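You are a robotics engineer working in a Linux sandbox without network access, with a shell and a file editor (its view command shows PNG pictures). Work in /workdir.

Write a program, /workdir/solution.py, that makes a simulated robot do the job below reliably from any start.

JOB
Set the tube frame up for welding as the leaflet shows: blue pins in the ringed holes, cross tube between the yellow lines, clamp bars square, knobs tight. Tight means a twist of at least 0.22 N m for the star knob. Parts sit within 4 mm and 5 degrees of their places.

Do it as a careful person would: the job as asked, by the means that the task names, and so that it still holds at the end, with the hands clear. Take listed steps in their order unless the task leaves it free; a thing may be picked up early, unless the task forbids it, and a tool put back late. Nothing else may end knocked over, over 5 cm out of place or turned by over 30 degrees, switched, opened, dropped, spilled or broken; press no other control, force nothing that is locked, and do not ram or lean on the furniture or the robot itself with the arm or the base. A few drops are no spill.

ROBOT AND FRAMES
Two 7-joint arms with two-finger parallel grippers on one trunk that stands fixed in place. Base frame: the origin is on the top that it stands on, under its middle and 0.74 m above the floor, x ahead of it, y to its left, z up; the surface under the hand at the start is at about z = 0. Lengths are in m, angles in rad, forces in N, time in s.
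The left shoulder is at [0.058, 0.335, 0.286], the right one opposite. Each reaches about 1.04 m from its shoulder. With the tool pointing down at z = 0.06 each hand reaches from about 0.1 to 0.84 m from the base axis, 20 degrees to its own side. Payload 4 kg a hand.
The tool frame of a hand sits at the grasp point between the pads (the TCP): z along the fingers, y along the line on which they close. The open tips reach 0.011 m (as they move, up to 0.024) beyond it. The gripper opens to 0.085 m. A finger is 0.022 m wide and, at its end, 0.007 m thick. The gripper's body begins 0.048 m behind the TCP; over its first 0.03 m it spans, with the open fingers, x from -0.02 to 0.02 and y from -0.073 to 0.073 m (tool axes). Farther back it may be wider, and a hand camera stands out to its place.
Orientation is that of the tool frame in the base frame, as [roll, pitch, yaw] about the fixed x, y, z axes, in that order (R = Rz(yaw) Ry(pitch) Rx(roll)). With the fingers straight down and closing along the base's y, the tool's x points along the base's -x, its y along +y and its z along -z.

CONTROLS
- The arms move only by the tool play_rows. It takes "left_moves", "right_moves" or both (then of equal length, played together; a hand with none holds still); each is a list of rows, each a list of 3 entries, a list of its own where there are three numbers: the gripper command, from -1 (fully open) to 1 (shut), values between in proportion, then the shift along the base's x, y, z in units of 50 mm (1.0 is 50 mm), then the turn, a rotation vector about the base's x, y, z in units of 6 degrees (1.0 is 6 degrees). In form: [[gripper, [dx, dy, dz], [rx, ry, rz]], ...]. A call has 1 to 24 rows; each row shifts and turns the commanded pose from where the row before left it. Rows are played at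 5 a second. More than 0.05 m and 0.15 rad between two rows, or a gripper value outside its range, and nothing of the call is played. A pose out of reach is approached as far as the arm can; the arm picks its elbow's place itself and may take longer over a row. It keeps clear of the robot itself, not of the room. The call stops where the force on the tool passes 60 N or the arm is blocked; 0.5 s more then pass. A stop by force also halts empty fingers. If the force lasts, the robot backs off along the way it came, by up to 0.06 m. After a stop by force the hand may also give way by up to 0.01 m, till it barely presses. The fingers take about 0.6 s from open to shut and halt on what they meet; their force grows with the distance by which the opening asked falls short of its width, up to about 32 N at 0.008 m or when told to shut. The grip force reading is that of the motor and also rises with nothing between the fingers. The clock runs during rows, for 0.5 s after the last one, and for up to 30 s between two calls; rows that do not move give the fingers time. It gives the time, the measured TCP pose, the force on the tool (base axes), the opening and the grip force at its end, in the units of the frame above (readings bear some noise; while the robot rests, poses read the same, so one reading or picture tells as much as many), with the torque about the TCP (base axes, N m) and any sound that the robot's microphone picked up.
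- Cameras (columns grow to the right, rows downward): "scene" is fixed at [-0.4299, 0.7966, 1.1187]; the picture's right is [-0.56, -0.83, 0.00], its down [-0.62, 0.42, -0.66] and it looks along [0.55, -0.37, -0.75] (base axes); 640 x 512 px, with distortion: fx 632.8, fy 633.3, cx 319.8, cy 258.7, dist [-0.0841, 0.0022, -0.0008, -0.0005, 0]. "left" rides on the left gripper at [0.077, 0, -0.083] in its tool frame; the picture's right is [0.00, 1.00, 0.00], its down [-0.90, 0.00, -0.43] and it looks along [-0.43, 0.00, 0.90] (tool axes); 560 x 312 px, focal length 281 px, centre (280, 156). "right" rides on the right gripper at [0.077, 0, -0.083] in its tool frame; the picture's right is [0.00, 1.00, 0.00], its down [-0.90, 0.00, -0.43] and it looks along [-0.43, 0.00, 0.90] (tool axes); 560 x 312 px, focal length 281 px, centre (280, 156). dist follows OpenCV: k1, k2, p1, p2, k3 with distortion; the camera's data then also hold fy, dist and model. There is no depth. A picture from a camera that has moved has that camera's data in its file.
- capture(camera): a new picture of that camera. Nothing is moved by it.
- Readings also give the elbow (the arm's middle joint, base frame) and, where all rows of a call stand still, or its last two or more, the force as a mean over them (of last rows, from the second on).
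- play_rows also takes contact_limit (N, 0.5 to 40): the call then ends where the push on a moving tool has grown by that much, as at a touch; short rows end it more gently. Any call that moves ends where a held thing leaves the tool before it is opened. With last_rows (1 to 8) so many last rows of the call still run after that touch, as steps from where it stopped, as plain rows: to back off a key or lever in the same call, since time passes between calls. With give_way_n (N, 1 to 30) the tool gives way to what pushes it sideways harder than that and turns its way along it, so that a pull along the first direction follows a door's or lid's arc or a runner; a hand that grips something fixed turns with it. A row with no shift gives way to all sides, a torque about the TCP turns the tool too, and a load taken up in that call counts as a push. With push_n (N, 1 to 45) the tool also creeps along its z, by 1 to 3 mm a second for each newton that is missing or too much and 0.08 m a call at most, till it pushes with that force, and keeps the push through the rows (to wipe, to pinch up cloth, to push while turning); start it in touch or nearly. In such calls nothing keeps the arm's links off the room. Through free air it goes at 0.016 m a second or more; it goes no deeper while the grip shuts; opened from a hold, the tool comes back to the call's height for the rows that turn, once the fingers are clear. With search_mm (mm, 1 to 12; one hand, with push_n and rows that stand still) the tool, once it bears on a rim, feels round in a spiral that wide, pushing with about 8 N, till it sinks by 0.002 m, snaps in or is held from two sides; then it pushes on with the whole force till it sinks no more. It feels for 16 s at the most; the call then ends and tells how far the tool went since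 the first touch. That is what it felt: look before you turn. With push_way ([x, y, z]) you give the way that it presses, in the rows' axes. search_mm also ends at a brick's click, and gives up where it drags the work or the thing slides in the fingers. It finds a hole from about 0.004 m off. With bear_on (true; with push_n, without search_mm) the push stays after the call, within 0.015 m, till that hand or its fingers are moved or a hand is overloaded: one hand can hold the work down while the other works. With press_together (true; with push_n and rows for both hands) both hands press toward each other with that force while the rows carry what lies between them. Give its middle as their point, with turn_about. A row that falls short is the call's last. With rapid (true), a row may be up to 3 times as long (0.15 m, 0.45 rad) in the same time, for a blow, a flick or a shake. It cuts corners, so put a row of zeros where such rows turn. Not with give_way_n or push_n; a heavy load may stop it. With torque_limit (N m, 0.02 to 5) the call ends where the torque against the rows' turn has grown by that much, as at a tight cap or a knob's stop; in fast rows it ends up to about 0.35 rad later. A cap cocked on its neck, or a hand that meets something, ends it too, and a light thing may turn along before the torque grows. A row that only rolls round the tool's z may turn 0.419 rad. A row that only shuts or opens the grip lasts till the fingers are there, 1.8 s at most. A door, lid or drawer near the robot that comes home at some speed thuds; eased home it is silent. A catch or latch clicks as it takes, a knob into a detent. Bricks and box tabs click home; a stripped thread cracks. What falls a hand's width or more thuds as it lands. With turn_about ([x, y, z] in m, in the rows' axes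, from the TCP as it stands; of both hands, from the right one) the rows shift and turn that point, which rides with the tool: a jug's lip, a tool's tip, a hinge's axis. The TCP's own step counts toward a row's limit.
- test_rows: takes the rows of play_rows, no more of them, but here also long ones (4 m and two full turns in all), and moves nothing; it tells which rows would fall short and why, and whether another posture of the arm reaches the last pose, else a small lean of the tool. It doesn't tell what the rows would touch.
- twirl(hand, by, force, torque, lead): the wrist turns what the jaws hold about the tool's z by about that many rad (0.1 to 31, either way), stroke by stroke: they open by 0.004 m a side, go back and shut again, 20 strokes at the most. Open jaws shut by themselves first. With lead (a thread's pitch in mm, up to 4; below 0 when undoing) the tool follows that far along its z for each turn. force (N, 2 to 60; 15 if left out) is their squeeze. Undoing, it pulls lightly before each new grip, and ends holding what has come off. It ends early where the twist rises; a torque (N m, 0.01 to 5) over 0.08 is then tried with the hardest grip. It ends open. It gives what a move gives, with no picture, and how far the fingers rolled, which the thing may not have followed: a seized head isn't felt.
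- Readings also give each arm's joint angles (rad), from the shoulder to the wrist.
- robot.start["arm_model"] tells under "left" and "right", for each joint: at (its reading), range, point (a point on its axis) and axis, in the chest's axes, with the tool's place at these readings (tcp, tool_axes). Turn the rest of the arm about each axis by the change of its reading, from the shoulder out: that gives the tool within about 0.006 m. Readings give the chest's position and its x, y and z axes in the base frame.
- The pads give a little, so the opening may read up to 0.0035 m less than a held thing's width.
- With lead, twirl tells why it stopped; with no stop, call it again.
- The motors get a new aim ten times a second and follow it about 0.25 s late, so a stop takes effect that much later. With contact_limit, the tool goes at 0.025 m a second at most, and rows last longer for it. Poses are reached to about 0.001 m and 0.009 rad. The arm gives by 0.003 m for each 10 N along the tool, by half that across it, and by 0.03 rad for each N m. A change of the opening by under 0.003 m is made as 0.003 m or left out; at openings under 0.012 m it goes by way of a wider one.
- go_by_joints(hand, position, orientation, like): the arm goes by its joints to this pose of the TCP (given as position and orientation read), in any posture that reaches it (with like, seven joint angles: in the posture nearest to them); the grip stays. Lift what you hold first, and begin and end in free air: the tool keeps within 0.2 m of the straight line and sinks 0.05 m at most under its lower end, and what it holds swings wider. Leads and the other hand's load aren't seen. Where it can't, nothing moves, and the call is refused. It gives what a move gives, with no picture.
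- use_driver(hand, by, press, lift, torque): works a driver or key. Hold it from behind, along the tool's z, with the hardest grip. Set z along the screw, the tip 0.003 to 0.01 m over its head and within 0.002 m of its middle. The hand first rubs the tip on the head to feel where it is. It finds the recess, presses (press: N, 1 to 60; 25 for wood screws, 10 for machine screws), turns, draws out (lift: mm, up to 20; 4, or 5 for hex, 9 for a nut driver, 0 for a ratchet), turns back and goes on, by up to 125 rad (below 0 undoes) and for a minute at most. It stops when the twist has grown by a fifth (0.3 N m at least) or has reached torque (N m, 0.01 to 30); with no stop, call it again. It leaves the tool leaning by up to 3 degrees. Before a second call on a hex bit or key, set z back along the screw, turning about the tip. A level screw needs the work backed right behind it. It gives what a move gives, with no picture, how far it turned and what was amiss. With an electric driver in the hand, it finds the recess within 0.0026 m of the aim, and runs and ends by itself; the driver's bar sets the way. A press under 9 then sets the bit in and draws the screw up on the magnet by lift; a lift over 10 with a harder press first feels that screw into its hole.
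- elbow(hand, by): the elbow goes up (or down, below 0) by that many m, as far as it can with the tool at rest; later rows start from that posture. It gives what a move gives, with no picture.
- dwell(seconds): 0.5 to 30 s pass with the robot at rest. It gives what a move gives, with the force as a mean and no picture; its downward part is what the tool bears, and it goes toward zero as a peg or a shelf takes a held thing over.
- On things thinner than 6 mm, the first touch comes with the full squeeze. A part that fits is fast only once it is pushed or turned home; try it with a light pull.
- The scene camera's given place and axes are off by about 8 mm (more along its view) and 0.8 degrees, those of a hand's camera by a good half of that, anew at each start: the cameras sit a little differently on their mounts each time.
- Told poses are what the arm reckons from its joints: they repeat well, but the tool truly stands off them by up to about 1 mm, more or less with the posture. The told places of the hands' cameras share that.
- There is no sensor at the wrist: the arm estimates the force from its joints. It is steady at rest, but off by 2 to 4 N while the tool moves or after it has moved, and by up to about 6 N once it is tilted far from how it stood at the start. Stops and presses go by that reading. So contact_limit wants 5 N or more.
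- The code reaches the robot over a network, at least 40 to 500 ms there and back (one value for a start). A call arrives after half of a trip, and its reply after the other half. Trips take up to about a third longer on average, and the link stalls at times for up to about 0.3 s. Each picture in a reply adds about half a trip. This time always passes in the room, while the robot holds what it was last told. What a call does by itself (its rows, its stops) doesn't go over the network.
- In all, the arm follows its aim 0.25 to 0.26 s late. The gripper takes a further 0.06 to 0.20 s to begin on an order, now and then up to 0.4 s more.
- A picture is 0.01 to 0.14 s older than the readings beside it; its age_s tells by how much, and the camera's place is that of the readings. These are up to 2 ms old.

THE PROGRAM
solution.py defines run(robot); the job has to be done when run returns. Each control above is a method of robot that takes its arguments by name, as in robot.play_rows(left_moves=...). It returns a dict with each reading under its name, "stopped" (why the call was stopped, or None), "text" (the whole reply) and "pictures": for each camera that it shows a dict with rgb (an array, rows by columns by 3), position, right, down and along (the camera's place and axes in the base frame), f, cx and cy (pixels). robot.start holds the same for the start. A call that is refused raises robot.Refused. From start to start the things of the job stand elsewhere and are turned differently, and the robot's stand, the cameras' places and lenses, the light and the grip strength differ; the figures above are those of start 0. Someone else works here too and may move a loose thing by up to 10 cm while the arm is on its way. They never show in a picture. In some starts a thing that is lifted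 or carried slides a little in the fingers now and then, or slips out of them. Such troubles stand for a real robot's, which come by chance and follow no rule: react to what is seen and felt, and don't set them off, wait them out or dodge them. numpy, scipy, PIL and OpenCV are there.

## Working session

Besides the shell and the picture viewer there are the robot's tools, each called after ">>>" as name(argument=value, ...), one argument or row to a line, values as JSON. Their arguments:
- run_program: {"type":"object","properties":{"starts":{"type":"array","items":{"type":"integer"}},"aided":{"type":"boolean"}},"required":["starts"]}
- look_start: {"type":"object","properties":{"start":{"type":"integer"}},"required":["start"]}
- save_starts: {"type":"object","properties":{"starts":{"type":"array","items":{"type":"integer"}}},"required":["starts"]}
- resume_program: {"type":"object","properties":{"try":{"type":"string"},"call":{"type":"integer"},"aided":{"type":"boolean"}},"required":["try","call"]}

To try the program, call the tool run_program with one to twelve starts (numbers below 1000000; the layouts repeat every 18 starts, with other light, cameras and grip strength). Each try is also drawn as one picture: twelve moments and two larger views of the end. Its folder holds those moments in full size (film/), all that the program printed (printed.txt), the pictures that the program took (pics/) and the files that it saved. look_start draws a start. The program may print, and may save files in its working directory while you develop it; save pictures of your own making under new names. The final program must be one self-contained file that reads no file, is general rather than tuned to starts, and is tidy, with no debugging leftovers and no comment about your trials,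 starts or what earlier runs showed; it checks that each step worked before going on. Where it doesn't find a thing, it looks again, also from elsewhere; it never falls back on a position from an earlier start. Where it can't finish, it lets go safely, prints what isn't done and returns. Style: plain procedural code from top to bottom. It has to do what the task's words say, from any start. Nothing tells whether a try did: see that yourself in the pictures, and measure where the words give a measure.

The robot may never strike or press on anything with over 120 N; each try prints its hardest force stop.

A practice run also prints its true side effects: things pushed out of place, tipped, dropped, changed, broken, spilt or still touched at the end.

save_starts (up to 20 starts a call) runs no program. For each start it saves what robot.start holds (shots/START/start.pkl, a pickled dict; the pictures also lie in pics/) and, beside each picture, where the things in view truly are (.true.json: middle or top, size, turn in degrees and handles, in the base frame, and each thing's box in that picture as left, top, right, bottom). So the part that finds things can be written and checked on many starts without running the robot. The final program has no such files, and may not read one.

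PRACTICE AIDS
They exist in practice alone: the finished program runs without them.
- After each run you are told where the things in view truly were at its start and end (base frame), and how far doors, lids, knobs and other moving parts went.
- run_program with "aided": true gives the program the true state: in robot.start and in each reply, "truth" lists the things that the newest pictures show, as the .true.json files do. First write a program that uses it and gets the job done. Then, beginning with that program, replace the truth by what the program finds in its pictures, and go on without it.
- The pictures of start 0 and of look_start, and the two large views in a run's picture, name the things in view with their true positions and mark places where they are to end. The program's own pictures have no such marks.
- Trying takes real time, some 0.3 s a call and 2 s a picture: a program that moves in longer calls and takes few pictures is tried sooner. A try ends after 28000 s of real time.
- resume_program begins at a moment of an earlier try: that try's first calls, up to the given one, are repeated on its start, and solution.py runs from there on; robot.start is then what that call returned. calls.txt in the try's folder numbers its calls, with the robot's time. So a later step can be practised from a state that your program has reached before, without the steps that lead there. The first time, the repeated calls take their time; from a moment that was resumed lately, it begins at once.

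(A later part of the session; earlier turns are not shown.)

```bash
cd /workdir; cat src/40_plan.py src/45_view.py src/50_cal.py
```

```text
# ---------------------------------------------------------------- reach and clearance

def block(at, yaw, half, top, rounding=0.0, slope=0.0):
    """An upright obstacle; its top may rise by slope along its second axis."""
    return np.array([at[0], at[1], yaw, half[0], half[1], top, rounding, slope])


def tall_obstacles():
    """The camera mast, the arms' columns and the leaflet."""
    blocks = [block((0, 0), 0, (0, 0), 0.13, 0.055), block((-0.03, 0), 0, (0.06, 0.012), 1.5, 0.02)]
    blocks += [block(W.shoulder[hand], 0, (0, 0), 0.36, 0.052) for hand in HANDS]
    return blocks + ([] if W.leaflet is None else [W.leaflet])


def part_block(part):
    """The upright box, or for a round part the cylinder, that holds a part."""
    corners, yaw = corners_of(part), bearing(part.axes[:, 0])
    if part.kind in ROUND:
        return block(part.at, 0, (0, 0), corners[:, 2].max(), np.linalg.norm((corners - part.at)[:, :2], axis=1).max())
    return block(part.at, yaw, np.abs((corners - part.at) @ spin(yaw)).max(axis=0), corners[:, 2].max())


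def part_balls(part):
    """Balls (x, y, z, radius) that roughly fill a part."""
    if part.kind == "pin":
        balls = [(0, 0, 0, 0.0135), (0, 0, -0.019, 0.009)]
    elif part.kind == "knob":
        balls = [(*at, 0.012) for at in circle(0.012, count=5)]
    else:
        reach = HALF[part.kind][0] - 0.01
        balls = [(x, 0, 0, 0.012) for x in np.linspace(-reach, reach, int(reach / 0.008))]
    balls = np.array(balls)
    return np.column_stack([part.at + balls[:, :3] @ part.axes.T, balls[:, 3]])


def obstacles(but=None):
    blocks = tall_obstacles() + [block((0, 0), 0, (2, 2), 0.0)]
    if W.plate is not None:
        blocks.append(block(W.plate, W.plate[2], PLATE_HALF, PLATE_TOP))
        blocks += [block(stud, 0, (0, 0), PLATE_TOP + STUD_HEIGHT, 0.004) for stud in on_plate(STUDS)]
    return np.array(blocks + [part_block(part) for part in W.parts if part is not but])


def block_distances(points, blocks):
    x, y, yaw, length, width, top, rounding, slope = np.transpose(blocks)
    dx, dy = points[..., 0, None] - x, points[..., 1, None] - y
    along, across = dx * np.cos(yaw) + dy * np.sin(yaw), dy * np.cos(yaw) - dx * np.sin(yaw)
    beside = np.hypot(np.maximum(np.abs(along) - length, 0), np.maximum(np.abs(across) - width, 0)) - rounding
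    above = (points[..., 2, None] - top - slope * np.minimum(across, 0.6 * width)) / np.hypot(1, slope)
    return np.where((beside > 0) & (above > 0), np.hypot(beside, above), np.maximum(beside, above)).min(axis=-1)


def map_value(image, points):
    return sample(image, (points[..., :2] - MAP_CORNER) / CELL)


def clearance(balls, blocks):
    """The least distance of balls (..., n, 4) from the blocks and from the clutter on the bench."""
    distances = [np.hypot(np.maximum(map_value(image, balls), 0), np.maximum(balls[..., 2] - top, 0))
                 for top, image in W.distance_to.items()]
    return (np.min([block_distances(balls, blocks)] + distances, axis=0) - balls[..., 3]).min(axis=-1)


def tip_length(gap):
    """How far the finger tips reach beyond the TCP."""
    return np.interp(gap, [0.0, 0.025, 0.04, 0.06, 0.085], [0.024, 0.0237, 0.0224, 0.0189, 0.011])


def hand_balls(gap):
    """The gripper and its camera as balls (x, y, z, radius) in the tool frame."""
    tip, balls = tip_length(gap), []
    for side in (-1, 1):
        for back, radius in ((0.004, 0.004), (0.011, 0.0045), (0.019, 0.006), (0.029, 0.009)):
            balls += [(x * (0.0115 - radius), side * (gap / 2 + radius), tip - back, radius) for x in (-1, 0, 1)]
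        balls += [(0, side * (gap / 2 + 0.016), tip - 0.045, 0.016), (0, side * 0.052, -0.063, 0.022),
                  (0, side * 0.02, -0.065, 0.022), (0.06, side * 0.025, -0.16, 0.03)]
    balls += [(0, 0, z, 0.048) for z in (-0.11, -0.16, -0.21, -0.26, -0.31)]
    balls += [(0.082, 0, -0.088, 0.028), (0.055, 0, -0.11, 0.02)]
    return np.array(balls)


def balls_at(poses, balls):
    centres = poses[:, None, :3] + np.einsum("nij,bj->nbi", axes_of(poses), balls[:, :3])
    return np.concatenate([centres, np.broadcast_to(balls[:, 3:], centres.shape[:2] + (1,))], axis=-1)


def wrist_of(hand, poses):
    """Where the wrist is, as seen from the shoulder."""
    return poses[..., :3] - WRIST_BACK * axes_of(poses)[..., 2] - W.shoulder[hand]


def twist_of(hand, poses):
    """The wrist's roll from the middle of its range, where the camera points away from the shoulder."""
    return wrap(poses[..., 3] - bearing(wrist_of(hand, poses).T) - np.pi)


def ease(hand, poses):
    """How far (about in rad) the arm, elbow up, is from the end of its reach; below 0 is beyond it."""
    axes, wrist = axes_of(poses), wrist_of(hand, poses)
    span, level = np.linalg.norm(wrist, axis=1), np.hypot(wrist[:, 0], wrist[:, 1])
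    lift = np.arctan2(wrist[:, 2], level) + np.arccos(
        np.clip((UPPER_ARM ** 2 + span ** 2 - FOREARM ** 2) / (2 * UPPER_ARM * span), -1, 1))
    elbow = UPPER_ARM * np.column_stack([wrist[:, :2] * (np.cos(lift) / level)[:, None], np.sin(lift)])
    forearm = unit(wrist - elbow)
    bend = np.arccos(np.clip(np.sum(forearm * axes[:, :, 2], axis=1), -1, 1))
    hinge = np.cross(axes[:, :, 2], forearm)
    roll = np.arctan2(np.sum(hinge * axes[:, :, 0], axis=1), np.sum(hinge * axes[:, :, 1], axis=1))
    return np.min([(span - 0.26) * 8, (0.72 - span) * 8, (level - 0.15) * 8, 1.97 - bend, bend - 0.25,
                   2.92 - np.abs(roll), 2.8 - np.abs(bearing(wrist.T))], axis=0)


# ---------------------------------------------------------------- ways through the air

def swing(hand, start, end, bow):
    """Poses round the shoulder from start to end, the wrist rolling the way that its range allows."""
    first, last = ([np.hypot(*wrist_of(hand, pose)[:2]), bearing(wrist_of(hand, pose)), pose[2],
                    twist_of(hand, pose), *pose[4:]] for pose in (start, end))
    share = np.linspace(0, 1, 401)
    radius, round_, z, twist, lean, roll = (first + np.outer(share, np.subtract(last, first))).T
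    radius = radius + bow * np.sin(np.pi * share)
    poses = np.column_stack([radius * np.cos(round_), radius * np.sin(round_), z, twist + round_ + np.pi, lean, roll])
    poses[:, :2] += W.shoulder[hand][:2] + WRIST_BACK * axes_of(poses)[:, :2, 2]
    steps = np.diff(poses, axis=0)
    way = np.cumsum(np.maximum(np.linalg.norm(steps[:, :3], axis=1) / 0.03, np.linalg.norm(steps[:, 3:], axis=1) / 0.09))
    count = int(np.ceil(way[-1] + 1e-6))
    return poses[1 + np.minimum(np.searchsorted(way, np.arange(1, count + 1) * way[-1] / count), 399)]


def way_between(hand, start, goal, balls, blocks):
    """A clear way from start to goal: up, across and down; None if there is none."""
    ends = np.array([start, goal])
    room = clearance(balls_at(ends, balls), blocks) - 0.002
    head_room = (block_distances(balls_at(ends, balls), tall_obstacles()) - balls[:, 3]).min() - 0.003
    least_ease = min(0.0, ease(hand, ends).min() - 0.03)
    for margin, height in itertools.product((0.02, 0.01), (0.0, 0.1, 0.115, 0.13, 0.15, 0.17, 0.2, 0.24, 0.29, 0.34)):
        first, last = (raised(pose, max(height - pose[2], 0)) for pose in ends)
        wanted = np.minimum(margin, [room[0], head_room, room[1]])
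        if clearance(balls_at(np.array([first, last]), balls), blocks).min() < wanted[1]:
            continue
        for bow in (0.0, -0.06, 0.06, -0.13, 0.13):
            legs = [line(start, first, 0.03), swing(hand, first, last, bow), line(last, goal, 0.03)]
            if all(ease(hand, leg).min() >= least_ease and clearance(balls_at(leg, balls), blocks).min() >= need
                   for leg, need in zip(legs, wanted)):
                poses = np.vstack([start] + legs)
                return poses[1:][np.abs(wrap(np.diff(poses, axis=0))).max(axis=1) > 2e-4]
    return None


def laden(gap, held):
    return hand_balls(gap) if held is None else np.vstack([hand_balls(gap), part_balls(held)])


def route(hand, goal):
    return way_between(hand, pose_now(hand), goal, laden(opening(hand), W.held[hand]), obstacles())


def arrived(hand, goal):
    miss = difference(goal, pose_now(hand))
    return np.linalg.norm(miss[:3]) < 0.006 and np.linalg.norm(miss[3:]) < 0.05


def follow(hand, way):
    if not len(way):
        return
    stop = play(hand, rows_through(hand, way, 0.04) + [still_row(hand)])
    if not stop and not arrived(hand, way[-1]) and np.linalg.norm((way[-1] - pose_now(hand))[:3]) < 0.03:
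        stop = shift(hand, way[-1], 0.01)
    if stop:
        raise Trouble("the %s hand was stopped: %s" % (hand, stop))
    if not arrived(hand, way[-1]):
        raise Trouble("the %s hand fell short" % hand)


def travel(hand, goal):
    way = route(hand, goal)
    if way is None:
        raise Trouble("no clear way for the %s hand" % hand)
    follow(hand, way)


def upright(hand, point, z, twist):
    """The pose with the fingers down over a point and this roll of the wrist."""
    return np.array([*point[:2], z, wrap(bearing(point - W.shoulder[hand]) + np.pi + twist), 0.0, 0.0])


def park(hand):
    point = W.shoulder[hand] + 0.38 * heading(1.1 if hand == "left" else -0.9)
    travel(hand, upright(hand, point, 0.34, np.clip(twist_of(hand, pose_now(hand)), -2.3, 2.3)))


def take_over(hand):
    """Give the bench to this hand: the other one gets out of its way."""
    if W.active != hand:
        park(HANDS[1 - HANDS.index(hand)])
        W.active = hand
    W.plate = W.plate_for.get(hand, W.plate)


# ---------------------------------------------------------------- choosing where to look from

def sight(poses, points, nearest):
    """How well each point shows from each pose: 0 if out of the picture, 1 from close above."""
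    axes = axes_of(poses)
    rays = points - (poses[:, :3] + axes @ CAMERA_AT)[:, None]
    local = rays @ (axes @ CAMERA_AXES)
    distance = np.linalg.norm(rays, axis=-1)
    shown = ((np.abs(local[..., 0]) < 0.88 * local[..., 2]) & (local[..., 1] > -0.48 * local[..., 2])
             & (local[..., 1] < 0.1 * local[..., 2]))
    return shown * np.maximum(-rays[..., 2] / distance, 0) ** 2 * np.minimum(1, nearest / distance)


def unhidden(cameras, points):
    """Whether no tall obstacle stands between each camera and each point."""
    shares = np.linspace(0.03, 0.85, 12)[:, None]
    along = points[None, :, None] + shares * (cameras[:, None, None] - points[None, :, None])
    return block_distances(along, tall_obstacles()).min(axis=-1) > 0.006


def go_and_look(hand, points, nearest, had, avoid=()):
    """Look from the pose that adds most to how well the points have been seen (had).

    Returns the view and how well it shows each point; the camera keeps away from the views to avoid.
    """
    aims = points[np.argsort(had, kind="stable")[:max(1, np.sum(had < 0.3))]]
    aims = np.vstack([aims[::len(aims) // 24 + 1], aims.mean(axis=0)])
    angles = np.array([(0, 0, 0, yaw, lean, 0) for yaw in np.arange(16) * np.pi / 8 for lean in (-0.45, -0.2, 0.1, 0.4)])
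    axes = axes_of(angles)
    poses = np.vstack([angles + np.pad(aim - axes @ (CAMERA_AT + distance * np.array([-0.28, 0, 0.96])), ((0, 0), (0, 3)))
                       for aim in aims for distance in nearest * np.array([0.85, 1.1, 1.45])])
    poses = poses[(ease(hand, poses) > 0.1) & (poses[:, 2] < 0.38)]
    if not len(poses):
        return None, None
    shown, now = sight(poses, points, nearest), pose_now(hand)
    cameras = poses[:, :3] + axes_of(poses) @ CAMERA_AT
    worth = (1 - 0.03 * np.abs(twist_of(hand, poses) - twist_of(hand, now))
             - 0.15 * np.linalg.norm(poses[:, :3] - now[:3], axis=1) - 0.1 * np.abs(poses[:, 4]))
    for view in avoid:
        worth *= np.minimum(1, 0.1 + np.linalg.norm((cameras - view.at)[:, :2], axis=1) / (0.5 * nearest))
    best = np.argsort(-np.maximum(shown - had, 0).sum(axis=1) * worth)[:400]
    best = best[clearance(balls_at(poses[best], hand_balls(opening(hand))), obstacles()) > 0.03][:120]
    if not len(best):
        return None, None
    shown = shown[best] * unhidden(cameras[best], points)
    gain = np.maximum(shown - had, 0).sum(axis=1) * worth[best]
    for k in np.argsort(-gain)[:12]:
        way = route(hand, poses[best[k]]) if gain[k] > 0.02 * len(points) else None
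        if way is not None and within_reach(hand, way):
            stop = play(hand, rows_through(hand, way, 0.04) + [still_row(hand)] * 2)
            if stop:
                raise Trouble("the %s hand was stopped: %s" % (hand, stop))
            return look(hand), shown[k]
    return None, None


def within_reach(hand, way):
    """Ask the robot whether it can follow a way without meeting itself or a joint's end."""
    poses = np.vstack([pose_now(hand), way[::-1][::len(way) // 23 + 1][::-1]])
    if len(poses) < 2:
        return True
    axes = axes_of(poses)
    turns = Rotation.from_matrix(axes[1:] @ axes[:-1].transpose(0, 2, 1)).as_rotvec()
    rows = [[W.grip[hand], (step / 0.05).tolist(), (turn / np.radians(6)).tolist()]
            for step, turn in zip(np.diff(poses[:, :3], axis=0), turns)]
    return "fall short" not in W.robot.test_rows(**{hand + "_moves": rows})["text"]


def scan(hand, points, nearest=0.36, avoid=()):
    """Views, one after the other, till the points that this hand can see have all been seen."""
    points = points[block_distances(points, tall_obstacles()) > 0.01]
    had, views = np.zeros(len(points)), []
    while len(views) < 9 and np.sum(had < 0.3) > 0.02 * len(points):
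        view, shown = go_and_look(hand, points, nearest, had, avoid)
        if view is None:
            break
        had = np.maximum(had, np.where(shown > 0.3, 1.0, shown))
        views.append(view)
    return views


def bench_points(u_from, u_to, v_from=-0.22, v_to=0.33):
    points = on_plate([(u, v) for u in np.arange(u_from, u_to + 0.01, 0.045) for v in np.arange(v_from, v_to, 0.045)])
    return points * [1, 1, 0] + 0.02 * UP

# ---------------------------------------------------------------- the plate, the cameras' mounts and the leaflet

def find_plate():
    places = np.zeros((0, 2))
    for x, y, lean in ((0.33, 0.11, -0.25), (0.40, 0.0, -0.25), (0.28, 0.2, -0.25), (0.3, -0.05, 0.0), (0.42, 0.15, 0.0)):
        travel("right", np.array([x, y, 0.35, 0.0, lean, 0.0]))
        view = look("right")
        places = np.vstack([places, ring_candidates(view)])
        W.plate = plate_from_rings(places)
        if W.plate is not None:
            return view
    raise Trouble("the jig plate was not found")


def calibrate(hand):
    """Measure the plate's place and the error of this hand's camera mount from views of the holes."""
    side = np.sign(twist_of(hand, pose_now(hand)))
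    views = []
    for u, v, z, twist in ((0, -0.02, 0.28, 2.6), (-0.09, -0.04, 0.15, 2.5), (0.09, -0.04, 0.15, 2.5),
                           (0, 0, 0.15, 1.3), (0, 0, 0.15, 0.0), (0, 0, 0.15, -1.3), (0, 0, 0.15, -2.5)):
        travel(hand, upright(hand, on_plate((u, v)), z, side * twist))
        views.append(look(hand))

    def misses(x):
        return np.concatenate([(project(mounted(view, x[3:]), on_plate(marks, plate=x[:3])) - pixels).ravel()
                               for view, (marks, pixels) in zip(views, seen)] + [x[3:] / 0.02])

    first = plate_from_rings(ring_candidates(views[0]))
    x = np.concatenate([W.plate if first is None else first, W.mount[hand]])
    for count, reach in ((1, 6), (3, 8), (4, 14), (7, 14), (7, 3)):
        seen = [plate_marks(mounted(view, x[3:]), x[:3], reach) for view in views[:count]]
        x = least_squares(misses, x, loss="soft_l1", f_scale=0.4, x_scale=0.01).x
    if sum(len(marks) >= 6 for marks, _ in seen) < 6 or np.median(np.abs(misses(x))) > 0.4:
        raise Trouble("the %s camera could not be calibrated" % hand)
    W.plate, W.plate_for[hand], W.mount[hand] = x[:3], x[:3], x[3:]
    W.white[hand] = W.white[hand] * plate_colour(views)
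    return [corrected(view) for view in views]


def plate_colour(views):
    """The cast of the grey plate between its holes."""
    spots = on_plate(HOLES[(HOLES < HOLES.max(axis=0)).all(axis=1)] + 0.025)
    colours = np.vstack([sample(view.smooth, project(view, spots))[in_view(view, project(view, spots))] for view in views])
    colours = colours[colours.sum(axis=1) >= np.quantile(colours.sum(axis=1), 0.33)]
    return np.median(colours / colours.mean(axis=1, keepdims=True), axis=0)


def leaflet_block(at, yaw):
    """The leaflet by the middle of its lower edge: a sheet that leans back by 30 degrees."""
    return block(at + 0.0965 * heading(yaw + np.pi / 2), yaw, (0.21, 0.0965), 0.167, slope=1.732)


def find_leaflet(views):
    """Find the pale sheet that stands behind the plate by its outline against the bench."""
    across, up = np.linspace(-0.19, 0.19, 14), np.linspace(0.02, 0.16, 7)
    edges = np.array([(u, 0.0, 0, 1) for u in across] + [(-0.21, s, 1, 0) for s in up] + [(0.21, s, -1, 0) for s in up])
    sheet = np.array([[1, 0, 0], [0, 0.5, 0.866]])
    inside, outside = (edges[:, :2] + 0.007 * edges[:, 2:]) @ sheet, (edges[:, :2] - 0.007 * edges[:, 2:]) @ sheet
    places = on_plate([(u, v) for u in np.arange(-0.16, 0.161, 0.006) for v in np.arange(0.13, 0.33, 0.005)]) * [1, 1, 0]
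    reds = [np.log(view.smooth[..., 0] + 10) for view in views]
    best = (0.0, None)
    for yaw in W.plate[2] + np.radians(np.arange(-16, 17, 2)):
        total, count = 0.0, 0.0
        for view, red in zip(views, reds):
            near, far = (project(view, places[:, None] + points @ spin(yaw).T) for points in (inside, outside))
            shown = in_view(view, near) & in_view(view, far)
            total += (shown * np.clip(sample(red, near) - sample(red, far), -0.4, 0.4) / 0.4)
            count += shown
        score = (total / np.maximum(count, 1)).mean(axis=1)
        if score.max() > best[0]:
            best = (score.max(), leaflet_block(places[score.argmax()], yaw))
    return best[1] if best[0] > 0.5 else None


def begin(robot):
    W.robot, W.plate, W.plate_for, W.leaflet, W.parts, W.active = robot, None, {}, None, [], None
    W.mount = {hand: np.zeros(6) for hand in HANDS}
    W.white = {hand: np.ones(3, np.float32) for hand in HANDS}
    W.grip = {hand: -1.0 for hand in HANDS}
    W.held = {hand: None for hand in HANDS}
    W.heights = np.full(MAP_POINTS.shape[:2], CLUTTER_TOP)
    W.distance_to = {CLUTTER_TOP: np.zeros(MAP_POINTS.shape[:2], np.float32)}
    W.last_seen = {}
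    W.refused = {hand: [] for hand in HANDS}
    W.grips = {kind: grips_for(kind) for kind in HALF}
    W.places = job_places()
    note(robot.start)
    W.shoulder = {hand: np.add(robot.start["chest position"], robot.start["arm_model"][hand]["point"][0]) * [1, 1, 0]
                  + robot.start["chest position"][2] * UP for hand in HANDS}
```

```bash
cd /workdir; cat src/60_grip.py src/65_move.py src/70_job.py
```

```text
# ---------------------------------------------------------------- choosing how to hold a part

def grips_for(kind):
    """The ways to hold a part: the tool's place and axes in the part's frame, the width held, and a cost."""
    faces = [(0, 0)] + {"pin": [(0, np.pi)], "knob": [(0, np.pi)], "cross tube": []}.get(kind, [(np.pi / 2, 0), (-np.pi / 2, 0)])
    yaws = {"pin": (0,), "knob": (np.pi / 2, -np.pi / 2, 0, np.pi)}.get(kind, (0, np.pi))
    leans = (0, 0.2, 0.4, 0.55) + ((0.8, 1.02, 1.15) if kind in ROUND else ())
    offsets = {"long tube": (0, 0.025, 0.05), "short tube": (0, 0.03, 0.042), "cross tube": (0, 0.02),
               "clamp bar": (0, 0.025, 0.05)}.get(kind, (0,))
    above = {"pin": (0.004, 0.007), "knob": (0.007, 0.004), "clamp bar": (0.002,)}.get(kind, (0.004,))
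    grips = []
    for face, yaw, lean, offset, rise in itertools.product(faces, yaws, both_ways(leans), both_ways(offsets), above):
        frame, axes = turned([*face, 0]), axes_of([0, 0, 0, yaw, lean, 0])
        _, width, height = np.abs(HALF[kind] @ frame)
        if kind == "knob":
            width, offset = 0.0213, 0.0014 * frame[0, 0] * abs(np.sin(yaw)) + 0.0045 * frame[0, 0] * abs(np.cos(yaw))
        middle, tips = rise / 2, rise - height + 0.011 * abs(np.sin(lean))
        at = [offset, 0, middle] + axes[:, 2] * ((middle - tips) / np.cos(lean) - tip_length(2 * width))
        near_end = HALF[kind][0] - offset * np.cos(yaw + np.pi)
        camera = at + axes @ [0.082, 0, -0.088]
        if kind in ROUND or camera[2] > 0.055 or abs(camera[0]) > HALF[kind][0] + 0.04:
            cost = (0.8 * lean ** 2 + 6 * abs(offset) + 0.1 * (rise != above[0]) + 0.3 * (kind == "knob") * abs(np.cos(yaw))
                    + 0.3 * (kind == "short tube" and near_end > 0.075))
            grips.append((frame @ at, frame @ axes, round(2 * width, 4), cost))
    return SimpleNamespace(**dict(zip(("at", "axes", "width", "cost"), map(np.array, zip(*grips)))))


def both_ways(values):
    return sorted({side * value for value in values for side in (-1, 1)})


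def alike_turns(kind, setting_down):
    """The turns about its own z that make no difference to a part."""
    count = {"pin": 16, "knob": 16 if setting_down else 5, "long tube": 1, "short tube": 1}.get(kind, 2)
    return np.array([spin(2 * np.pi * k / count) for k in range(count)])


def hold_costs(hand, part, lying, setting_down, play):
    """For each grip and alike turn: the tool's pose on a part, and what it costs (inf where it can't be had).

    lying is the known part that is meant, and so no obstacle; play is how much wider the jaws stand.
    """
    grips, frames = W.grips[part.kind], part.axes @ alike_turns(part.kind, setting_down)
    at, axes = part.at + np.einsum("sij,gj->gsi", frames, grips.at), frames @ grips.axes[:, None]
    poses, costs = np.zeros(at.shape[:2] + (6,)), np.full(at.shape[:2], np.inf)
    blocks = obstacles(lying)
    blocks = blocks[[block_distances(part.at, other[None]) < 0.33 for other in blocks]]
    for width in np.unique(grips.width):
        some = (axes[..., 2, 2] < -0.35) & (np.abs(axes[..., 2, 1]) < 0.85) & (grips.width == width)[:, None]
        if not some.any():
            continue
        poses[some] = pose_of(at[some], axes[some])
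        reach = np.full(some.shape, -1.0)
        reach[some] = np.minimum(ease(hand, poses[some]), ease(hand, raised(poses[some], HOVER)))
        some &= reach > 0.03
        if not some.any():
            continue
        low, over, high = (clearance(balls_at(raised(poses[some], rise), hand_balls(width + play)), blocks)
                           for rise in (0, 0.006, HOVER))
        cost = (3 * np.maximum(0.35 - reach[some], 0) + 120 * np.maximum(0.0075 - over, 0) + 20 * np.maximum(0.02 - high, 0)
                + 1.5 * (1 + axes[some][:, 2, 2]) + 3 * np.abs(axes[some][:, 2, 1]) + refused_cost(hand, poses[some]))
        costs[some] = np.where((low > 0.001) & (high > 0.004), cost, np.inf)
    return poses, costs


def refused_cost(hand, poses):
    """A cost for being like a pose at which this arm has failed."""
    cost = np.zeros(len(poses))
    for pose in W.refused[hand]:
        apart = np.linalg.norm(wrist_of(hand, poses) - wrist_of(hand, pose), axis=1) / 0.07
        cost += 1.5 * np.exp(-apart ** 2 - (wrap(poses[:, 3] - pose[3]) / 0.8) ** 2)
    return cost


def best_move(hand, part, picks, target, screwed=False):
    """The cheapest way for this hand to take a part and set it down as the target; None if there is none."""
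    grips, (pick_poses, pick_costs) = W.grips[part.kind], picks
    put_poses, put_costs = hold_costs(hand, target, part, True, RELEASE_PLAY)
    if screwed:
        put_costs[grips.axes[:, 2, 2] > -0.999] = np.inf
    roll = np.abs(twist_of(hand, pick_poses.reshape(-1, 6)).reshape(pick_costs.shape)[:, :, None]
                  - twist_of(hand, put_poses.reshape(-1, 6)).reshape(put_costs.shape)[:, None])
    total = grips.cost[:, None, None] + pick_costs[:, :, None] + put_costs[:, None] + 0.04 * roll
    grip, pick, put = np.unravel_index(np.argmin(total), total.shape)
    if np.isinf(total.min()):
        return None
    return SimpleNamespace(hand=hand, part=part, grip=grip, pick=pick_poses[grip, pick], put=put_poses[grip, put],
                           target=target, cost=total.min() + 0.15 * (hand != W.active))


def direct_moves(part, place, play):
    moves = [best_move(hand, part, hold_costs(hand, part, part, False, play), target_of(place, hand), place.kind == "knob")
             for hand in HANDS]
    return [move for move in moves if move]


def resting_poses(part):
    """Poses on free spots of the bench in which a part may be set down, to be taken anew."""
    spots = on_plate([(u, v) for u in np.arange(-0.48, 0.49, 0.04) for v in np.arange(-0.32, 0.2, 0.04)]) * [1, 1, 0]
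    blocks = np.array([other for other in obstacles(part) if other[5] > 0])
    room = clearance(np.pad(spots + 0.005 * UP, ((0, 0), (0, 1)))[:, None], blocks)
    chosen = []
    for k in np.argsort(np.linalg.norm(spots - on_plate((0, 0)), axis=1) - np.minimum(room, 0.09)):
        if room[k] > 0.05 and all(np.linalg.norm(spots[k] - spot) > 0.1 for spot in chosen):
            chosen.append(spots[k])
    ways = [np.eye(3)] if part.kind in ROUND else [spin(W.plate[2] + k * np.pi / 4) for k in range(8)]
    if part.kind in ROUND and part.axes[2, 2] < -0.3:
        ways = [spin(k * np.pi / 4) @ turned([0, -np.pi / 2, 0]) for k in range(8)]
    for spot, axes in itertools.product(chosen[:7], ways):
        rest = new_part(part.kind, spot + UP * (depth_below(part.kind, axes) + 0.016 * (part.kind == "pin") * axes[2, 2]), axes)
        if clearance(part_balls(rest), blocks) > 0.012:
            yield rest


def detour_moves(part, place, play):
    """Moves to a free spot from which the part can then be taken to its place."""
    picks, moves = {hand: hold_costs(hand, part, part, False, play) for hand in HANDS}, []
    for rest in resting_poses(part):
        first = [best_move(hand, part, picks[hand], rest) for hand in HANDS if np.isfinite(picks[hand][1]).any()]
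        first = [move for move in first if move]
        onward = direct_moves(rest, place, PICK_PLAY) if first else []
        for move in first if onward else []:
            move.cost += min(other.cost for other in onward)
            moves.append(move)
        if len(moves) > 8:
            break
    return moves


def can_do(move):
    """Whether there is a clear way for a move, and the robot says that it can follow it."""
    hand, grips = move.hand, W.grips[move.part.kind]
    take_over(hand)
    over_pick, over_put = raised(move.pick, HOVER), raised(move.put, HOVER)
    there = route(hand, over_pick)
    if there is None or not within_reach(hand, np.vstack([there, move.pick])):
        W.refused[hand].append(move.pick)
        return False
    balls = laden(grips.width[move.grip], as_held(move.part.kind, move.grip))
    if way_between(hand, over_pick, over_put, balls, obstacles(move.part)) is None:
        W.refused[hand] += [move.pick, move.put]
        return False
    return True


def as_held(kind, grip):
    """A part in the tool's frame, in this grip."""
    at, axes = W.grips[kind].at[grip], W.grips[kind].axes[grip]
    return new_part(kind, -at @ axes, axes.T)


def choose_move(parts, place):
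    """A move that takes one of the parts to the place, or else nearer to that."""
    for moves_for, play in itertools.product((direct_moves, detour_moves), (PICK_PLAY, 0.008)):
        for _ in range(6):
            moves = [move for part in parts for move in moves_for(part, place, play)]
            if not moves:
                break
            move = min(moves, key=lambda move: move.cost)
            move.play, move.place = play, place if moves_for is direct_moves else None
            if can_do(move):
                return move
    raise Trouble("no way was found to take a %s to its place" % place.kind)


# ---------------------------------------------------------------- picking up and setting down

def settle(hand, goal):
    """Shift to a pose, and again while the hand stays off it."""
    for gain in (1.0, 1.0, 0.6, 0.6, 0.6):
        miss = difference(goal, pose_now(hand))
        if np.linalg.norm(miss[:2]) < 0.0004 and abs(miss[2]) < 0.001 and np.abs(miss[3:]).max() < 0.008:
            return
        stop = shift(hand, pose_now(hand) + gain * miss, 0.015)
        if stop:
            raise Trouble("the %s hand was stopped: %s" % (hand, stop))


def feel_to(hand, goal, step, force):
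    """Move gently toward a pose till something is felt; returns how far off the hand is then."""
    for _ in range(3):
        before = pose_now(hand)
        stop = shift(hand, goal, step, contact_limit=force)
        if stop and "left the tool" in stop:
            raise Trouble("the part slipped out of the %s hand" % hand)
        if not stop or np.linalg.norm((pose_now(hand) - before)[:3]) < 0.0015:
            break
    return np.linalg.norm((goal - pose_now(hand))[:3])


def pose_to_hold(part, held, near):
    """The tool pose closest to near at which the held part would lie as this one does."""
    turns = np.array([spin(np.radians(k)) for k in range(360)]) if part.kind == "pin" else alike_turns(part.kind, False)
    if part.kind == "knob" and not part.views:
        turns = np.array([spin(np.radians(k)) for k in range(360)])
    axes = part.axes @ turns @ held.axes.T
    axes = axes[np.argmax(np.einsum("nij,ij->n", axes, axes_of(near)))]
    return pose_of(part.at - axes @ held.at, axes)


def held_in_room(hand):
    pose, held = pose_now(hand), W.held[hand]
    return new_part(held.kind, pose[:3] + axes_of(pose) @ held.at, axes_of(pose) @ held.axes)


def set_held(hand, part):
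    pose = pose_now(hand)
    W.held[hand] = new_part(part.kind, (part.at - pose[:3]) @ axes_of(pose), axes_of(pose).T @ part.axes)


def look_again(hand, part):
    """Measure a part once more from right above it, since someone may have moved it."""
    view = look(hand)
    seen = fitted(part, [view], FLAT)
    if seen.quality < 0.65 or np.linalg.norm(seen.at - part.at) > 0.005:
        forget(part)
        find_parts([view], part.kind)
        raise Trouble("the %s is no longer where it was" % part.kind)
    part.at, part.axes = seen.at, seen.axes
    update_map(view)


def pick_up(move):
    hand, part = move.hand, move.part
    held, width = as_held(part.kind, move.grip), W.grips[part.kind].width[move.grip]
    set_jaws(hand, width + move.play)
    travel(hand, raised(move.pick, HOVER))
    look_again(hand, part)
    pose = pose_to_hold(part, held, move.pick)
    settle(hand, raised(pose, corners_of(part)[:, 2].max() - pose[2] + tip_length(width) + 0.006))
    if feel_to(hand, pose, 0.005, 12) > 0.003:
        part.sure = False
        W.refused[hand].append(move.pick)
        raise Trouble("the fingers met something beside the %s" % part.kind)
    set_jaws(hand, 0.0)
    if abs(opening(hand) - width) > 0.003:
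        part.sure = False
        raise Trouble("the %s was not gripped" % part.kind)
    forget(part)
    set_held(hand, part)
    W.held[hand].at[1] = held.at[1]
    W.held[hand].axes = held.axes
    follow(hand, line(pose_now(hand), raised(pose_now(hand), HOVER), 0.012))


def measure_in_hand(hand):
    """Find how the held part sits between the fingers, where it may have slid or swung."""
    view, part, axes = look(hand), held_in_room(hand), axes_of(pose_now(hand))
    seen = fitted(part, [view], (0.005, 0.0005, 0.002, 0.005, 0.05, 0.005), frame=axes)
    if seen.quality > 0.6:
        set_held(hand, seen)


def set_down(move):
    """Carry the held part to its target, lower it till it rests, and let go."""
    hand, target, place = move.hand, move.target, move.place
    aside = np.zeros(3) if place is None else spin(W.plate[2]) @ place.aside
    travel(hand, raised(move.put, HOVER))
    measure_in_hand(hand)
    goal = pose_to_hold(target, W.held[hand], move.put)
    rim = 0.002 if place is None else RIM[target.kind]
    settle(hand, raised(moved(goal, aside), rim + 0.004))
    if place is not None and place.kind == "knob":
        screw_on(hand, goal)
    else:
        lower(hand, moved(goal, aside))
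        if aside.any():
            feel_to(hand, moved(goal, -0.3 * aside), 0.001, 12)
    part = held_in_room(hand)
    set_jaws(hand, W.grips[target.kind].width[move.grip] + RELEASE_PLAY)
    W.held[hand] = None
    W.parts.append(part)
    follow(hand, line(pose_now(hand), raised(pose_now(hand), HOVER), 0.02))
    return part


def lower(hand, goal):
    """Lower the held part onto its seat, feeling round for it if the part lands on a rim."""
    feel_to(hand, raised(goal, -0.002), 0.002, 10)
    if pose_now(hand)[2] > goal[2] + 0.002:
        play(hand, [still_row(hand)] * 3, push_n=14, search_mm=5, push_way=[0, 0, -1])
        feel_to(hand, np.concatenate([pose_now(hand)[:2], goal[2:] - [0.002, 0, 0, 0]]), 0.002, 10)
    if pose_now(hand)[2] > goal[2] + 0.003:
        raise Trouble("the %s would not go down into its place" % W.held[hand].kind)


def screw_on(hand, goal):
    """Set the held knob on its stud and turn it till it is tight."""
    feel_to(hand, raised(goal, RIM["knob"] - 0.004), 0.002, 10)
    for _ in range(7):
        stop = note(W.robot.twirl(hand=hand, by=15, lead=KNOB_PITCH, torque=KNOB_TORQUE))["stopped"]
        if stop:
            break
    if not stop or "torque asked" not in stop or pose_now(hand)[2] > goal[2] + 0.004:
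        raise Trouble("the knob did not come tight: %s" % stop)


# ---------------------------------------------------------------- the job

def job_places():
    """The parts' places on the jig, in the leaflet's order."""
    def place(kind, uv, height, yaw=0.0, aside=(0.0, 0.0)):
        return SimpleNamespace(kind=kind, uv=uv, height=height, yaw=yaw, aside=np.append(aside, 0), part=None, tries=0)

    return ([place("pin", ring, 0.011) for ring in RINGS]
            + [place("long tube", (0, side * 0.0775), 0.01, np.pi * (side < 0), (0, -side * 0.0025)) for side in (1, -1)]
            + [place("short tube", (side * 0.1275, 0), 0.01, -side * np.pi / 2) for side in (1, -1)]
            + [place("cross tube", (0, 0), 0.01, np.pi / 2)]
            + [place("clamp bar", stud, 0.025, np.pi / 2) for stud in STUDS]
            + [place("knob", stud, 0.042) for stud in STUDS])


def target_of(place, hand):
    plate = W.plate_for[hand]
    return new_part(place.kind, on_plate(place.uv, place.height, plate), spin(plate[2] + place.yaw))


def loose(kind):
    return [part for part in known(kind) if not any(place.part is part for place in W.places)]


def close_views(hand, points, count, avoid=()):
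    """Views of points from close by, each from another side."""
    views = list(avoid)
    for _ in range(count):
        view, _ = go_and_look(hand, points, 0.21, np.zeros(len(points)), views)
        if view is not None:
            views.append(view)
    return views[len(avoid):]


def examine(part):
    """Work out afresh how a part lies from two close views; it is forgotten if they don't show it."""
    for hand in sorted(HANDS, key=lambda hand: hand != W.active):
        take_over(hand)
        views = close_views(hand, spine_of(part), 2)
        if len(views) == 2:
            break
    forget(part)
    first, seen = len(W.parts), measured(part, views)
    if seen.quality < 0.9 or seen.shown < 0.8:
        find_parts(views, part.kind, fallen=True)
    if seen.quality > 0.7 and all(other.quality < seen.quality for other in W.parts[first:] if other.kind == part.kind):
        W.parts[first:] = [seen]
    for other in W.parts[first:]:
        other.sure = len(other.views) == 2 and other.quality > 0.7
    W.parts[first:] = [other for other in W.parts[first:] if other.sure]


def around(point, radius):
    points = np.array([(x, y, 0) for x in np.linspace(-1, 1, 7) for y in np.linspace(-1, 1, 7) if np.hypot(x, y) < 1.1])
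    return points * radius + [point[0], point[1], 0.025]


def search(kind):
    """Look for a part: round where one was last, then on its side of the bench, then everywhere."""
    own = "left" if kind in TUBES else "right"
    areas = [(W.active, around(W.last_seen[kind], radius), nearest)
             for radius, nearest in ((0.11, 0.27), (0.24, 0.34)) if kind in W.last_seen]
    areas += [(own, bench_points(*SIDE[own]), 0.3)]
    areas += [(hand, bench_points(*span, -0.4, 0.42), 0.33) for hand, span in (("right", (-0.2, 0.7)), ("left", (-0.7, 0.3)))]
    for hand, points, nearest in areas:
        take_over(hand)
        views = []
        for fallen in (False, True):
            views += scan(hand, points, nearest, views)
            find_parts(views, kind, fallen)
            for part in loose(kind):
                examine(part)
            if loose(kind):
                return
    raise Trouble("no %s was found" % kind)


def misplacement(part, target):
    """How far a part is off: along, across and up (m), and its turn (rad)."""
    turn = 0.0 if part.kind in ROUND else np.arcsin(np.linalg.norm(np.cross(part.axes[:, 0], target.axes[:, 0])))
    return np.abs(np.append((part.at - target.at) @ target.axes, turn))


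def check_place(place, part, views):
    """Look at a part that should be in its place, and note whether it is."""
    hand = W.active
    target = target_of(place, hand)
    exact = place.kind == "long tube" and place.tries < 3 and not any(other.part for other in W.places if other.kind == "short tube")
    limit = (0.0008, 0.0015, 0.0025, 0.012) if exact else (0.003, 0.003, 0.003, 0.05)
    start = new_part(part.kind, target.at, part.axes if part.kind == "knob" else target.axes)
    W.parts = [other for other in W.parts if other is not part]
    for more in range(3):
        turns = np.arange(5) * 0.25 if part.kind == "knob" else [0.0]
        seen = max((fitted(new_part(start.kind, start.at, spin(turn) @ start.axes), views, SEATED) for turn in turns), key=quality)
        clear = seen.quality > 0.7 and seen.shown > (0.85 if exact else 0.3)
        if clear and ((misplacement(seen, target) < limit).all() or len(views) > 1) or more == 2:
            break
        W.parts.append(part)
        views = views + close_views(hand, spine_of(target), 1, views[1:])
        W.parts.pop()
    place.part = seen if clear and (misplacement(seen, target) < limit).all() else None
    seen.sure = clear
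    W.parts.append(seen if clear else part)


def fill(place):
    """Do the next thing toward filling a place."""
    if not loose(place.kind):
        search(place.kind)
    parts = loose(place.kind)
    unsure = [part for part in parts if not part.sure]
    if unsure:
        return examine(unsure[0])
    there = [part for part in parts if np.linalg.norm(part.at - on_plate(place.uv, place.height)) < 0.04]
    move = choose_move(there or parts, place)
    pick_up(move)
    part = set_down(move)
    if move.place:
        place.tries += 1
        check_place(place, part, [look(move.hand)])


def recover(hand):
    """Get a hand free after trouble: what it holds is set down, and it is lifted clear."""
    if W.held[hand] is not None:
        part = held_in_room(hand)
        W.last_seen[part.kind] = part.at
        if opening(hand) > 0.006 and W.grip[hand] > 0.9:
            feel_to(hand, raised(pose_now(hand), -part.at[2]), 0.004, 8)
            W.parts.append(held_in_room(hand))
        W.held[hand] = None
    set_jaws(hand, max(opening(hand) + 0.01, 0.03) if W.grip[hand] > 0.9 else opening(hand))
    shift(hand, raised(pose_now(hand), max(0.14 - pose_now(hand)[2], 0.0)))


def survey():
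    take_over("right")
    first = find_plate()
    for hand in ("right", "left"):
        take_over(hand)
        views = calibrate(hand)
        if W.leaflet is None:
            W.leaflet = find_leaflet(views + [corrected(first)])
        for view in views:
            update_map(view)
        views = views[:1] + scan(hand, bench_points(*SIDE[hand]))
        for kind in ("long tube",) if hand == "left" else ("pin", "clamp bar", "knob"):
            find_parts(views, kind)


def run(robot):
    begin(robot)
    survey()
    for _ in range(70):
        waiting = [place for place in W.places if place.part is None]
        if not waiting:
            break
        try:
            fill(waiting[0])
        except Trouble as trouble:
            print(trouble)
            recover(W.active)
    park(W.active)
```

```bash
cd /workdir; cat dev/common.py dev/data.py dev/p1.py dev/mont.py; ls runs; ls shots/0 shots/0/pics; cat shots/0/pics/*scene*.true.json | head -c 3000
```

```text
import pickle
np.set_printoptions(precision=4,suppress=True,linewidth=150)
def st(h,tag=''):
    print(tag,'t',W.now['t'],pose_now(h),'F',W.now[h+'_force'],'Tz',W.now[h+'_ft_torque'][2],'gap',opening(h),W.now[h+'_finger_force'],str(W.now['stopped'])[:70])
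def extra():
    print('   >>',[l for l in W.now['text'].split('\n') if not l.startswith(('left_','right_','chest','t:','left j','right j'))])
KIND={'stop pin':'pin','long mitred tube':'long tube','short mitred tube':'short tube','cross tube':'cross tube','clamp bar':'clamp bar','star knob':'knob'}
def slim(v): return {k:x for k,x in vars(v).items() if k in('hand','gap','rgb','told_at','told_axes','f','centre','tool_axes','tool_at')}
import sys; sys.path.insert(0,'/workdir')
from lib import *
import lib,pickle,glob,time
exec(open('/workdir/dev/common.py').read())
class R: pass
def fat(d):
    v=SimpleNamespace(**d)
    pic={'right':v.told_axes[:,0],'down':v.told_axes[:,1],'along':v.told_axes[:,2],'position':v.told_at,'rgb':v.rgb,'f':v.f,'cx':v.centre[0],'cy':v.centre[1]}
    return make_view(pic,v.hand,v.gap)
def load(run):
    d=pickle.load(open(f'/workdir/runs/{run}/survey.pkl','rb'))
    r=R(); r.start=pickle.load(open('/workdir/shots/0/start.pkl','rb')); begin(r)
    W.leaflet=d['leaflet']; out={}
    for h in HANDS:
        W.plate_for[h],W.mount[h],n,m,vs=d[h]; vs=[fat(v) for v in vs]; W.plate=W.plate_for[h]; W.white[h]=plate_colour(vs[:7]); vs=[corrected(v) for v in vs]; out[h]=(vs[:n],vs[n:m],vs[m:])
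    W.plate=W.plate_for['right']
    th={(t['name'],tuple(t['centre'])):t for t in d['truth'] if t['name'] in KIND}
    return out,[truth_part(t) for t in th.values()]
def truth_part(t):
    k=KIND[t['name']]; yaw=np.radians(t['yaw']+(90 if k=='clamp bar' else 180 if k in TUBES else 0))
    return new_part(k,np.array(t['centre'])+(0.008*UP if k=='pin' else 0),spin(yaw))
def sheet(ims,name='a',cols=3):
    ims=[np.ascontiguousarray(i) for i in ims]
    while len(ims)%cols: ims.append(ims[0]*0)
    cv2.imwrite(f'/workdir/view/{name}.png',np.vstack([np.hstack(ims[k:k+cols]) for k in range(0,len(ims),cols)])[...,::-1])
RUNS=[r.split('/')[-2] for r in sorted(glob.glob('/workdir/runs/01*/survey.pkl'))]

def draw(v,parts,scale=1):
    im=cv2.resize(v.rgb,None,fx=scale,fy=scale,interpolation=cv2.INTER_CUBIC)
    for p in parts:
        pts,px,n,tone,shown=outline(p,v,hiders(p,v))
        for q,s in zip(px,shown):
            if s: cv2.circle(im,tuple(np.round(((q+.5)*scale-.5)*16).astype(int)),12,(255,255,0) if p.quality>.8 else (255,0,255),-1,cv2.LINE_AA,4)
    return im
import sys; sys.path.insert(0,'/workdir/dev')
from data import *
np.set_printoptions(precision=2,suppress=True)
for r in RUNS:
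    o,t=load(r); W.parts=t; W.active='right'
    for h in HANDS:
        for v in sum(o[h],[]): update_map(v)
    s=r
    for pl in W.places:
        t0=time.time(); ps=loose(pl.kind); ms=[m for p in ps for m in direct_moves(p,pl,PICK_PLAY)]; tag=''
        if not ms: ms=[m for p in ps for m in direct_moves(p,pl,.008)]; tag='narrow'
        if not ms: ms=[m for p in ps for m in detour_moves(p,pl,PICK_PLAY)]; tag='detour'
        if not ms: s+=f' | {pl.kind} NONE'; continue
        m=min(ms,key=lambda m:m.cost); W.active=m.hand
        way=way_between(m.hand,raised(m.pick,HOVER),raised(m.put,HOVER),laden(W.grips[pl.kind].width[m.grip],as_held(pl.kind,m.grip)),obstacles(m.part))
        s+=f' | {pl.kind[:2]} {m.hand[0]} {tag} c{m.cost:.1f} l{m.pick[4]:.1f} x{as_held(pl.kind,m.grip).at[0]*1000:.0f} {"NOWAY" if way is None else round(way[:,2].max(),2)} {time.time()-t0:.0f}s'
        forget(m.part); pl.part=target_of(pl,m.hand); W.parts.append(pl.part)
    print(s)
print({k:len(g.cost) for k,g in W.grips.items()})
import sys,glob,cv2,numpy as np
run=sys.argv[1]; fs=sorted(glob.glob(f'/workdir/runs/{run}/pics/*.png'),key=lambda f:(int(f.split('/')[-1].split('_')[0]),f))
cols=3
ims=[]
for a in sys.argv[2:]:
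    if ':' in a:
        lo,hi=a.split(':'); sel=fs[int(lo or 0):int(hi) if hi else None]
    elif a[0]=='n': sel=[f for f in fs if int(f.split('/')[-1].split('_')[0])==int(a[1:])]
    else: sel=[fs[int(a)]]
    for f in sel:
        im=cv2.resize(cv2.imread(f),(560,312)); cv2.putText(im,f.split('/')[-1][:-4],(4,14),0,0.5,(0,255,255),1); ims.append(im)
while len(ims)%cols: ims.append(ims[0]*0)
cv2.imwrite('/workdir/view/a.png',np.vstack([np.hstack(ims[k:k+cols]) for k in range(0,len(ims),cols)]))
002_start1
003_start9
004_start9
005_start3
005_start9
006_start1
007_start1
008_start1
009_start6
010_start18
010_start19
010_start20
010_start21
010_start22
010_start23
010_start24
010_start25
010_start26
shots/0:
pics
start.pkl

shots/0/pics:
000_left.json
000_left.png
000_left.true.json
000_right.json
000_right.png
000_right.true.json
000_scene.json
000_scene.png
000_scene.true.json
{"time_s": 0.0, "things": [{"name": "stop pin", "centre": [0.398, -0.046, 0.025], "size": [0.025, 0.025, 0.038], "yaw": -90.0, "tilt": 0, "foot_top_z": [0.006, 0.044], "box": [416, 190, 426, 202]}, {"name": "stop pin", "centre": [0.399, -0.104, 0.025], "size": [0.025, 0.025, 0.038], "yaw": -90.0, "tilt": 0, "foot_top_z": [0.006, 0.044], "box": [433, 181, 444, 193]}, {"name": "stop pin", "centre": [0.399, -0.162, 0.025], "size": [0.025, 0.025, 0.038], "yaw": -90.0, "tilt": 0, "foot_top_z": [0.006, 0.044], "box": [450, 172, 461, 185]}, {"name": "stop pin", "centre": [0.458, -0.045, 0.025], "size": [0.025, 0.025, 0.038], "yaw": -90.0, "tilt": 0, "foot_top_z": [0.006, 0.044], "box": [400, 176, 411, 189]}, {"name": "stop pin", "centre": [0.459, -0.103, 0.025], "size": [0.025, 0.025, 0.038], "yaw": -90.0, "tilt": 0, "foot_top_z": [0.006, 0.044], "box": [418, 168, 428, 181]}, {"name": "stop pin", "centre":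 [0.459, -0.161, 0.025], "size": [0.025, 0.025, 0.038], "yaw": -90.0, "tilt": 0, "foot_top_z": [0.006, 0.044], "box": [435, 160, 445, 172]}, {"name": "long mitred tube", "centre": [0.312, 0.617, 0.01], "size": [0.273, 0.02, 0.02], "yaw": 18.0, "tilt": 0, "foot_top_z": [0.0, 0.02], "box": [158, 313, 253, 387]}, {"name": "short mitred tube", "centre": [0.268, 0.474, 0.01], "size": [0.173, 0.02, 0.02], "yaw": -99.0, "tilt": 0, "foot_top_z": [0.0, 0.02], "box": [232, 317, 310, 354]}, {"name": "clamp bar", "centre": [0.455, -0.232, 0.005], "size": [0.028, 0.172, 0.01], "yaw": -83.0, "tilt": 0, "foot_top_z": [0.0, 0.01], "box": [432, 146, 488, 185]}, {"name": "long mitred tube", "centre": [0.301, 0.681, 0.01], "size": [0.273, 0.02, 0.02], "yaw": 14.0, "tilt": 0, "foot_top_z": [0.0, 0.02], "box": [135, 327, 224, 409]}, {"name": "short mitred tube", "centre": [0.351, 0.477, 0.01], "size": [0.173, 0.02, 0.02], "yaw": -74.0, "tilt": 0, "foot_top_z": [0.0, 0.02], "box": [224, 284, 280, 338]}, {"name": "clamp bar", "centre": [0.454, -0.322, 0.005], "size": [0.028, 0.172, 0.01], "yaw": -65.0, "tilt": 0, "foot_top_z": [0.0, 0.01], "box": [453, 139, 516, 168]}, {"name": "cross tube", "centre": [0.41, 0.486, 0.01], "size": [0.132, 0.02, 0.02], "yaw": -85.0, "tilt": 0, "foot_top_z": [0.0, 0.02], "box": [205, 273, 260, 313]}, {"name": "star knob", "centre": [0.678, 0.051, 0.012], "size": [0.042, 0.044, 0.024], "yaw": -175.0, "tilt": 0, "foot_top_z": [0.0, 0.024], "box": [323, 149, 332, 162]}, {"name": "star knob", "centre": [0.551, -0.11, 0.012], "size": [0.042, 0.044, 0.024], "yaw": 112.0, "tilt": 0, "foot_top_z": [0.0, 0.024], "box": [394, 151, 410, 165]}, {"name": "welding wire pack", "centre": [0.503, 0.748, 0.025], "size": [0.11, 0.11, 0.05], "yaw": -83.0, "tilt": 0, "foot_top_z": [0.0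, 0.05], "box": [69, 279, 143, 349]}]}
```

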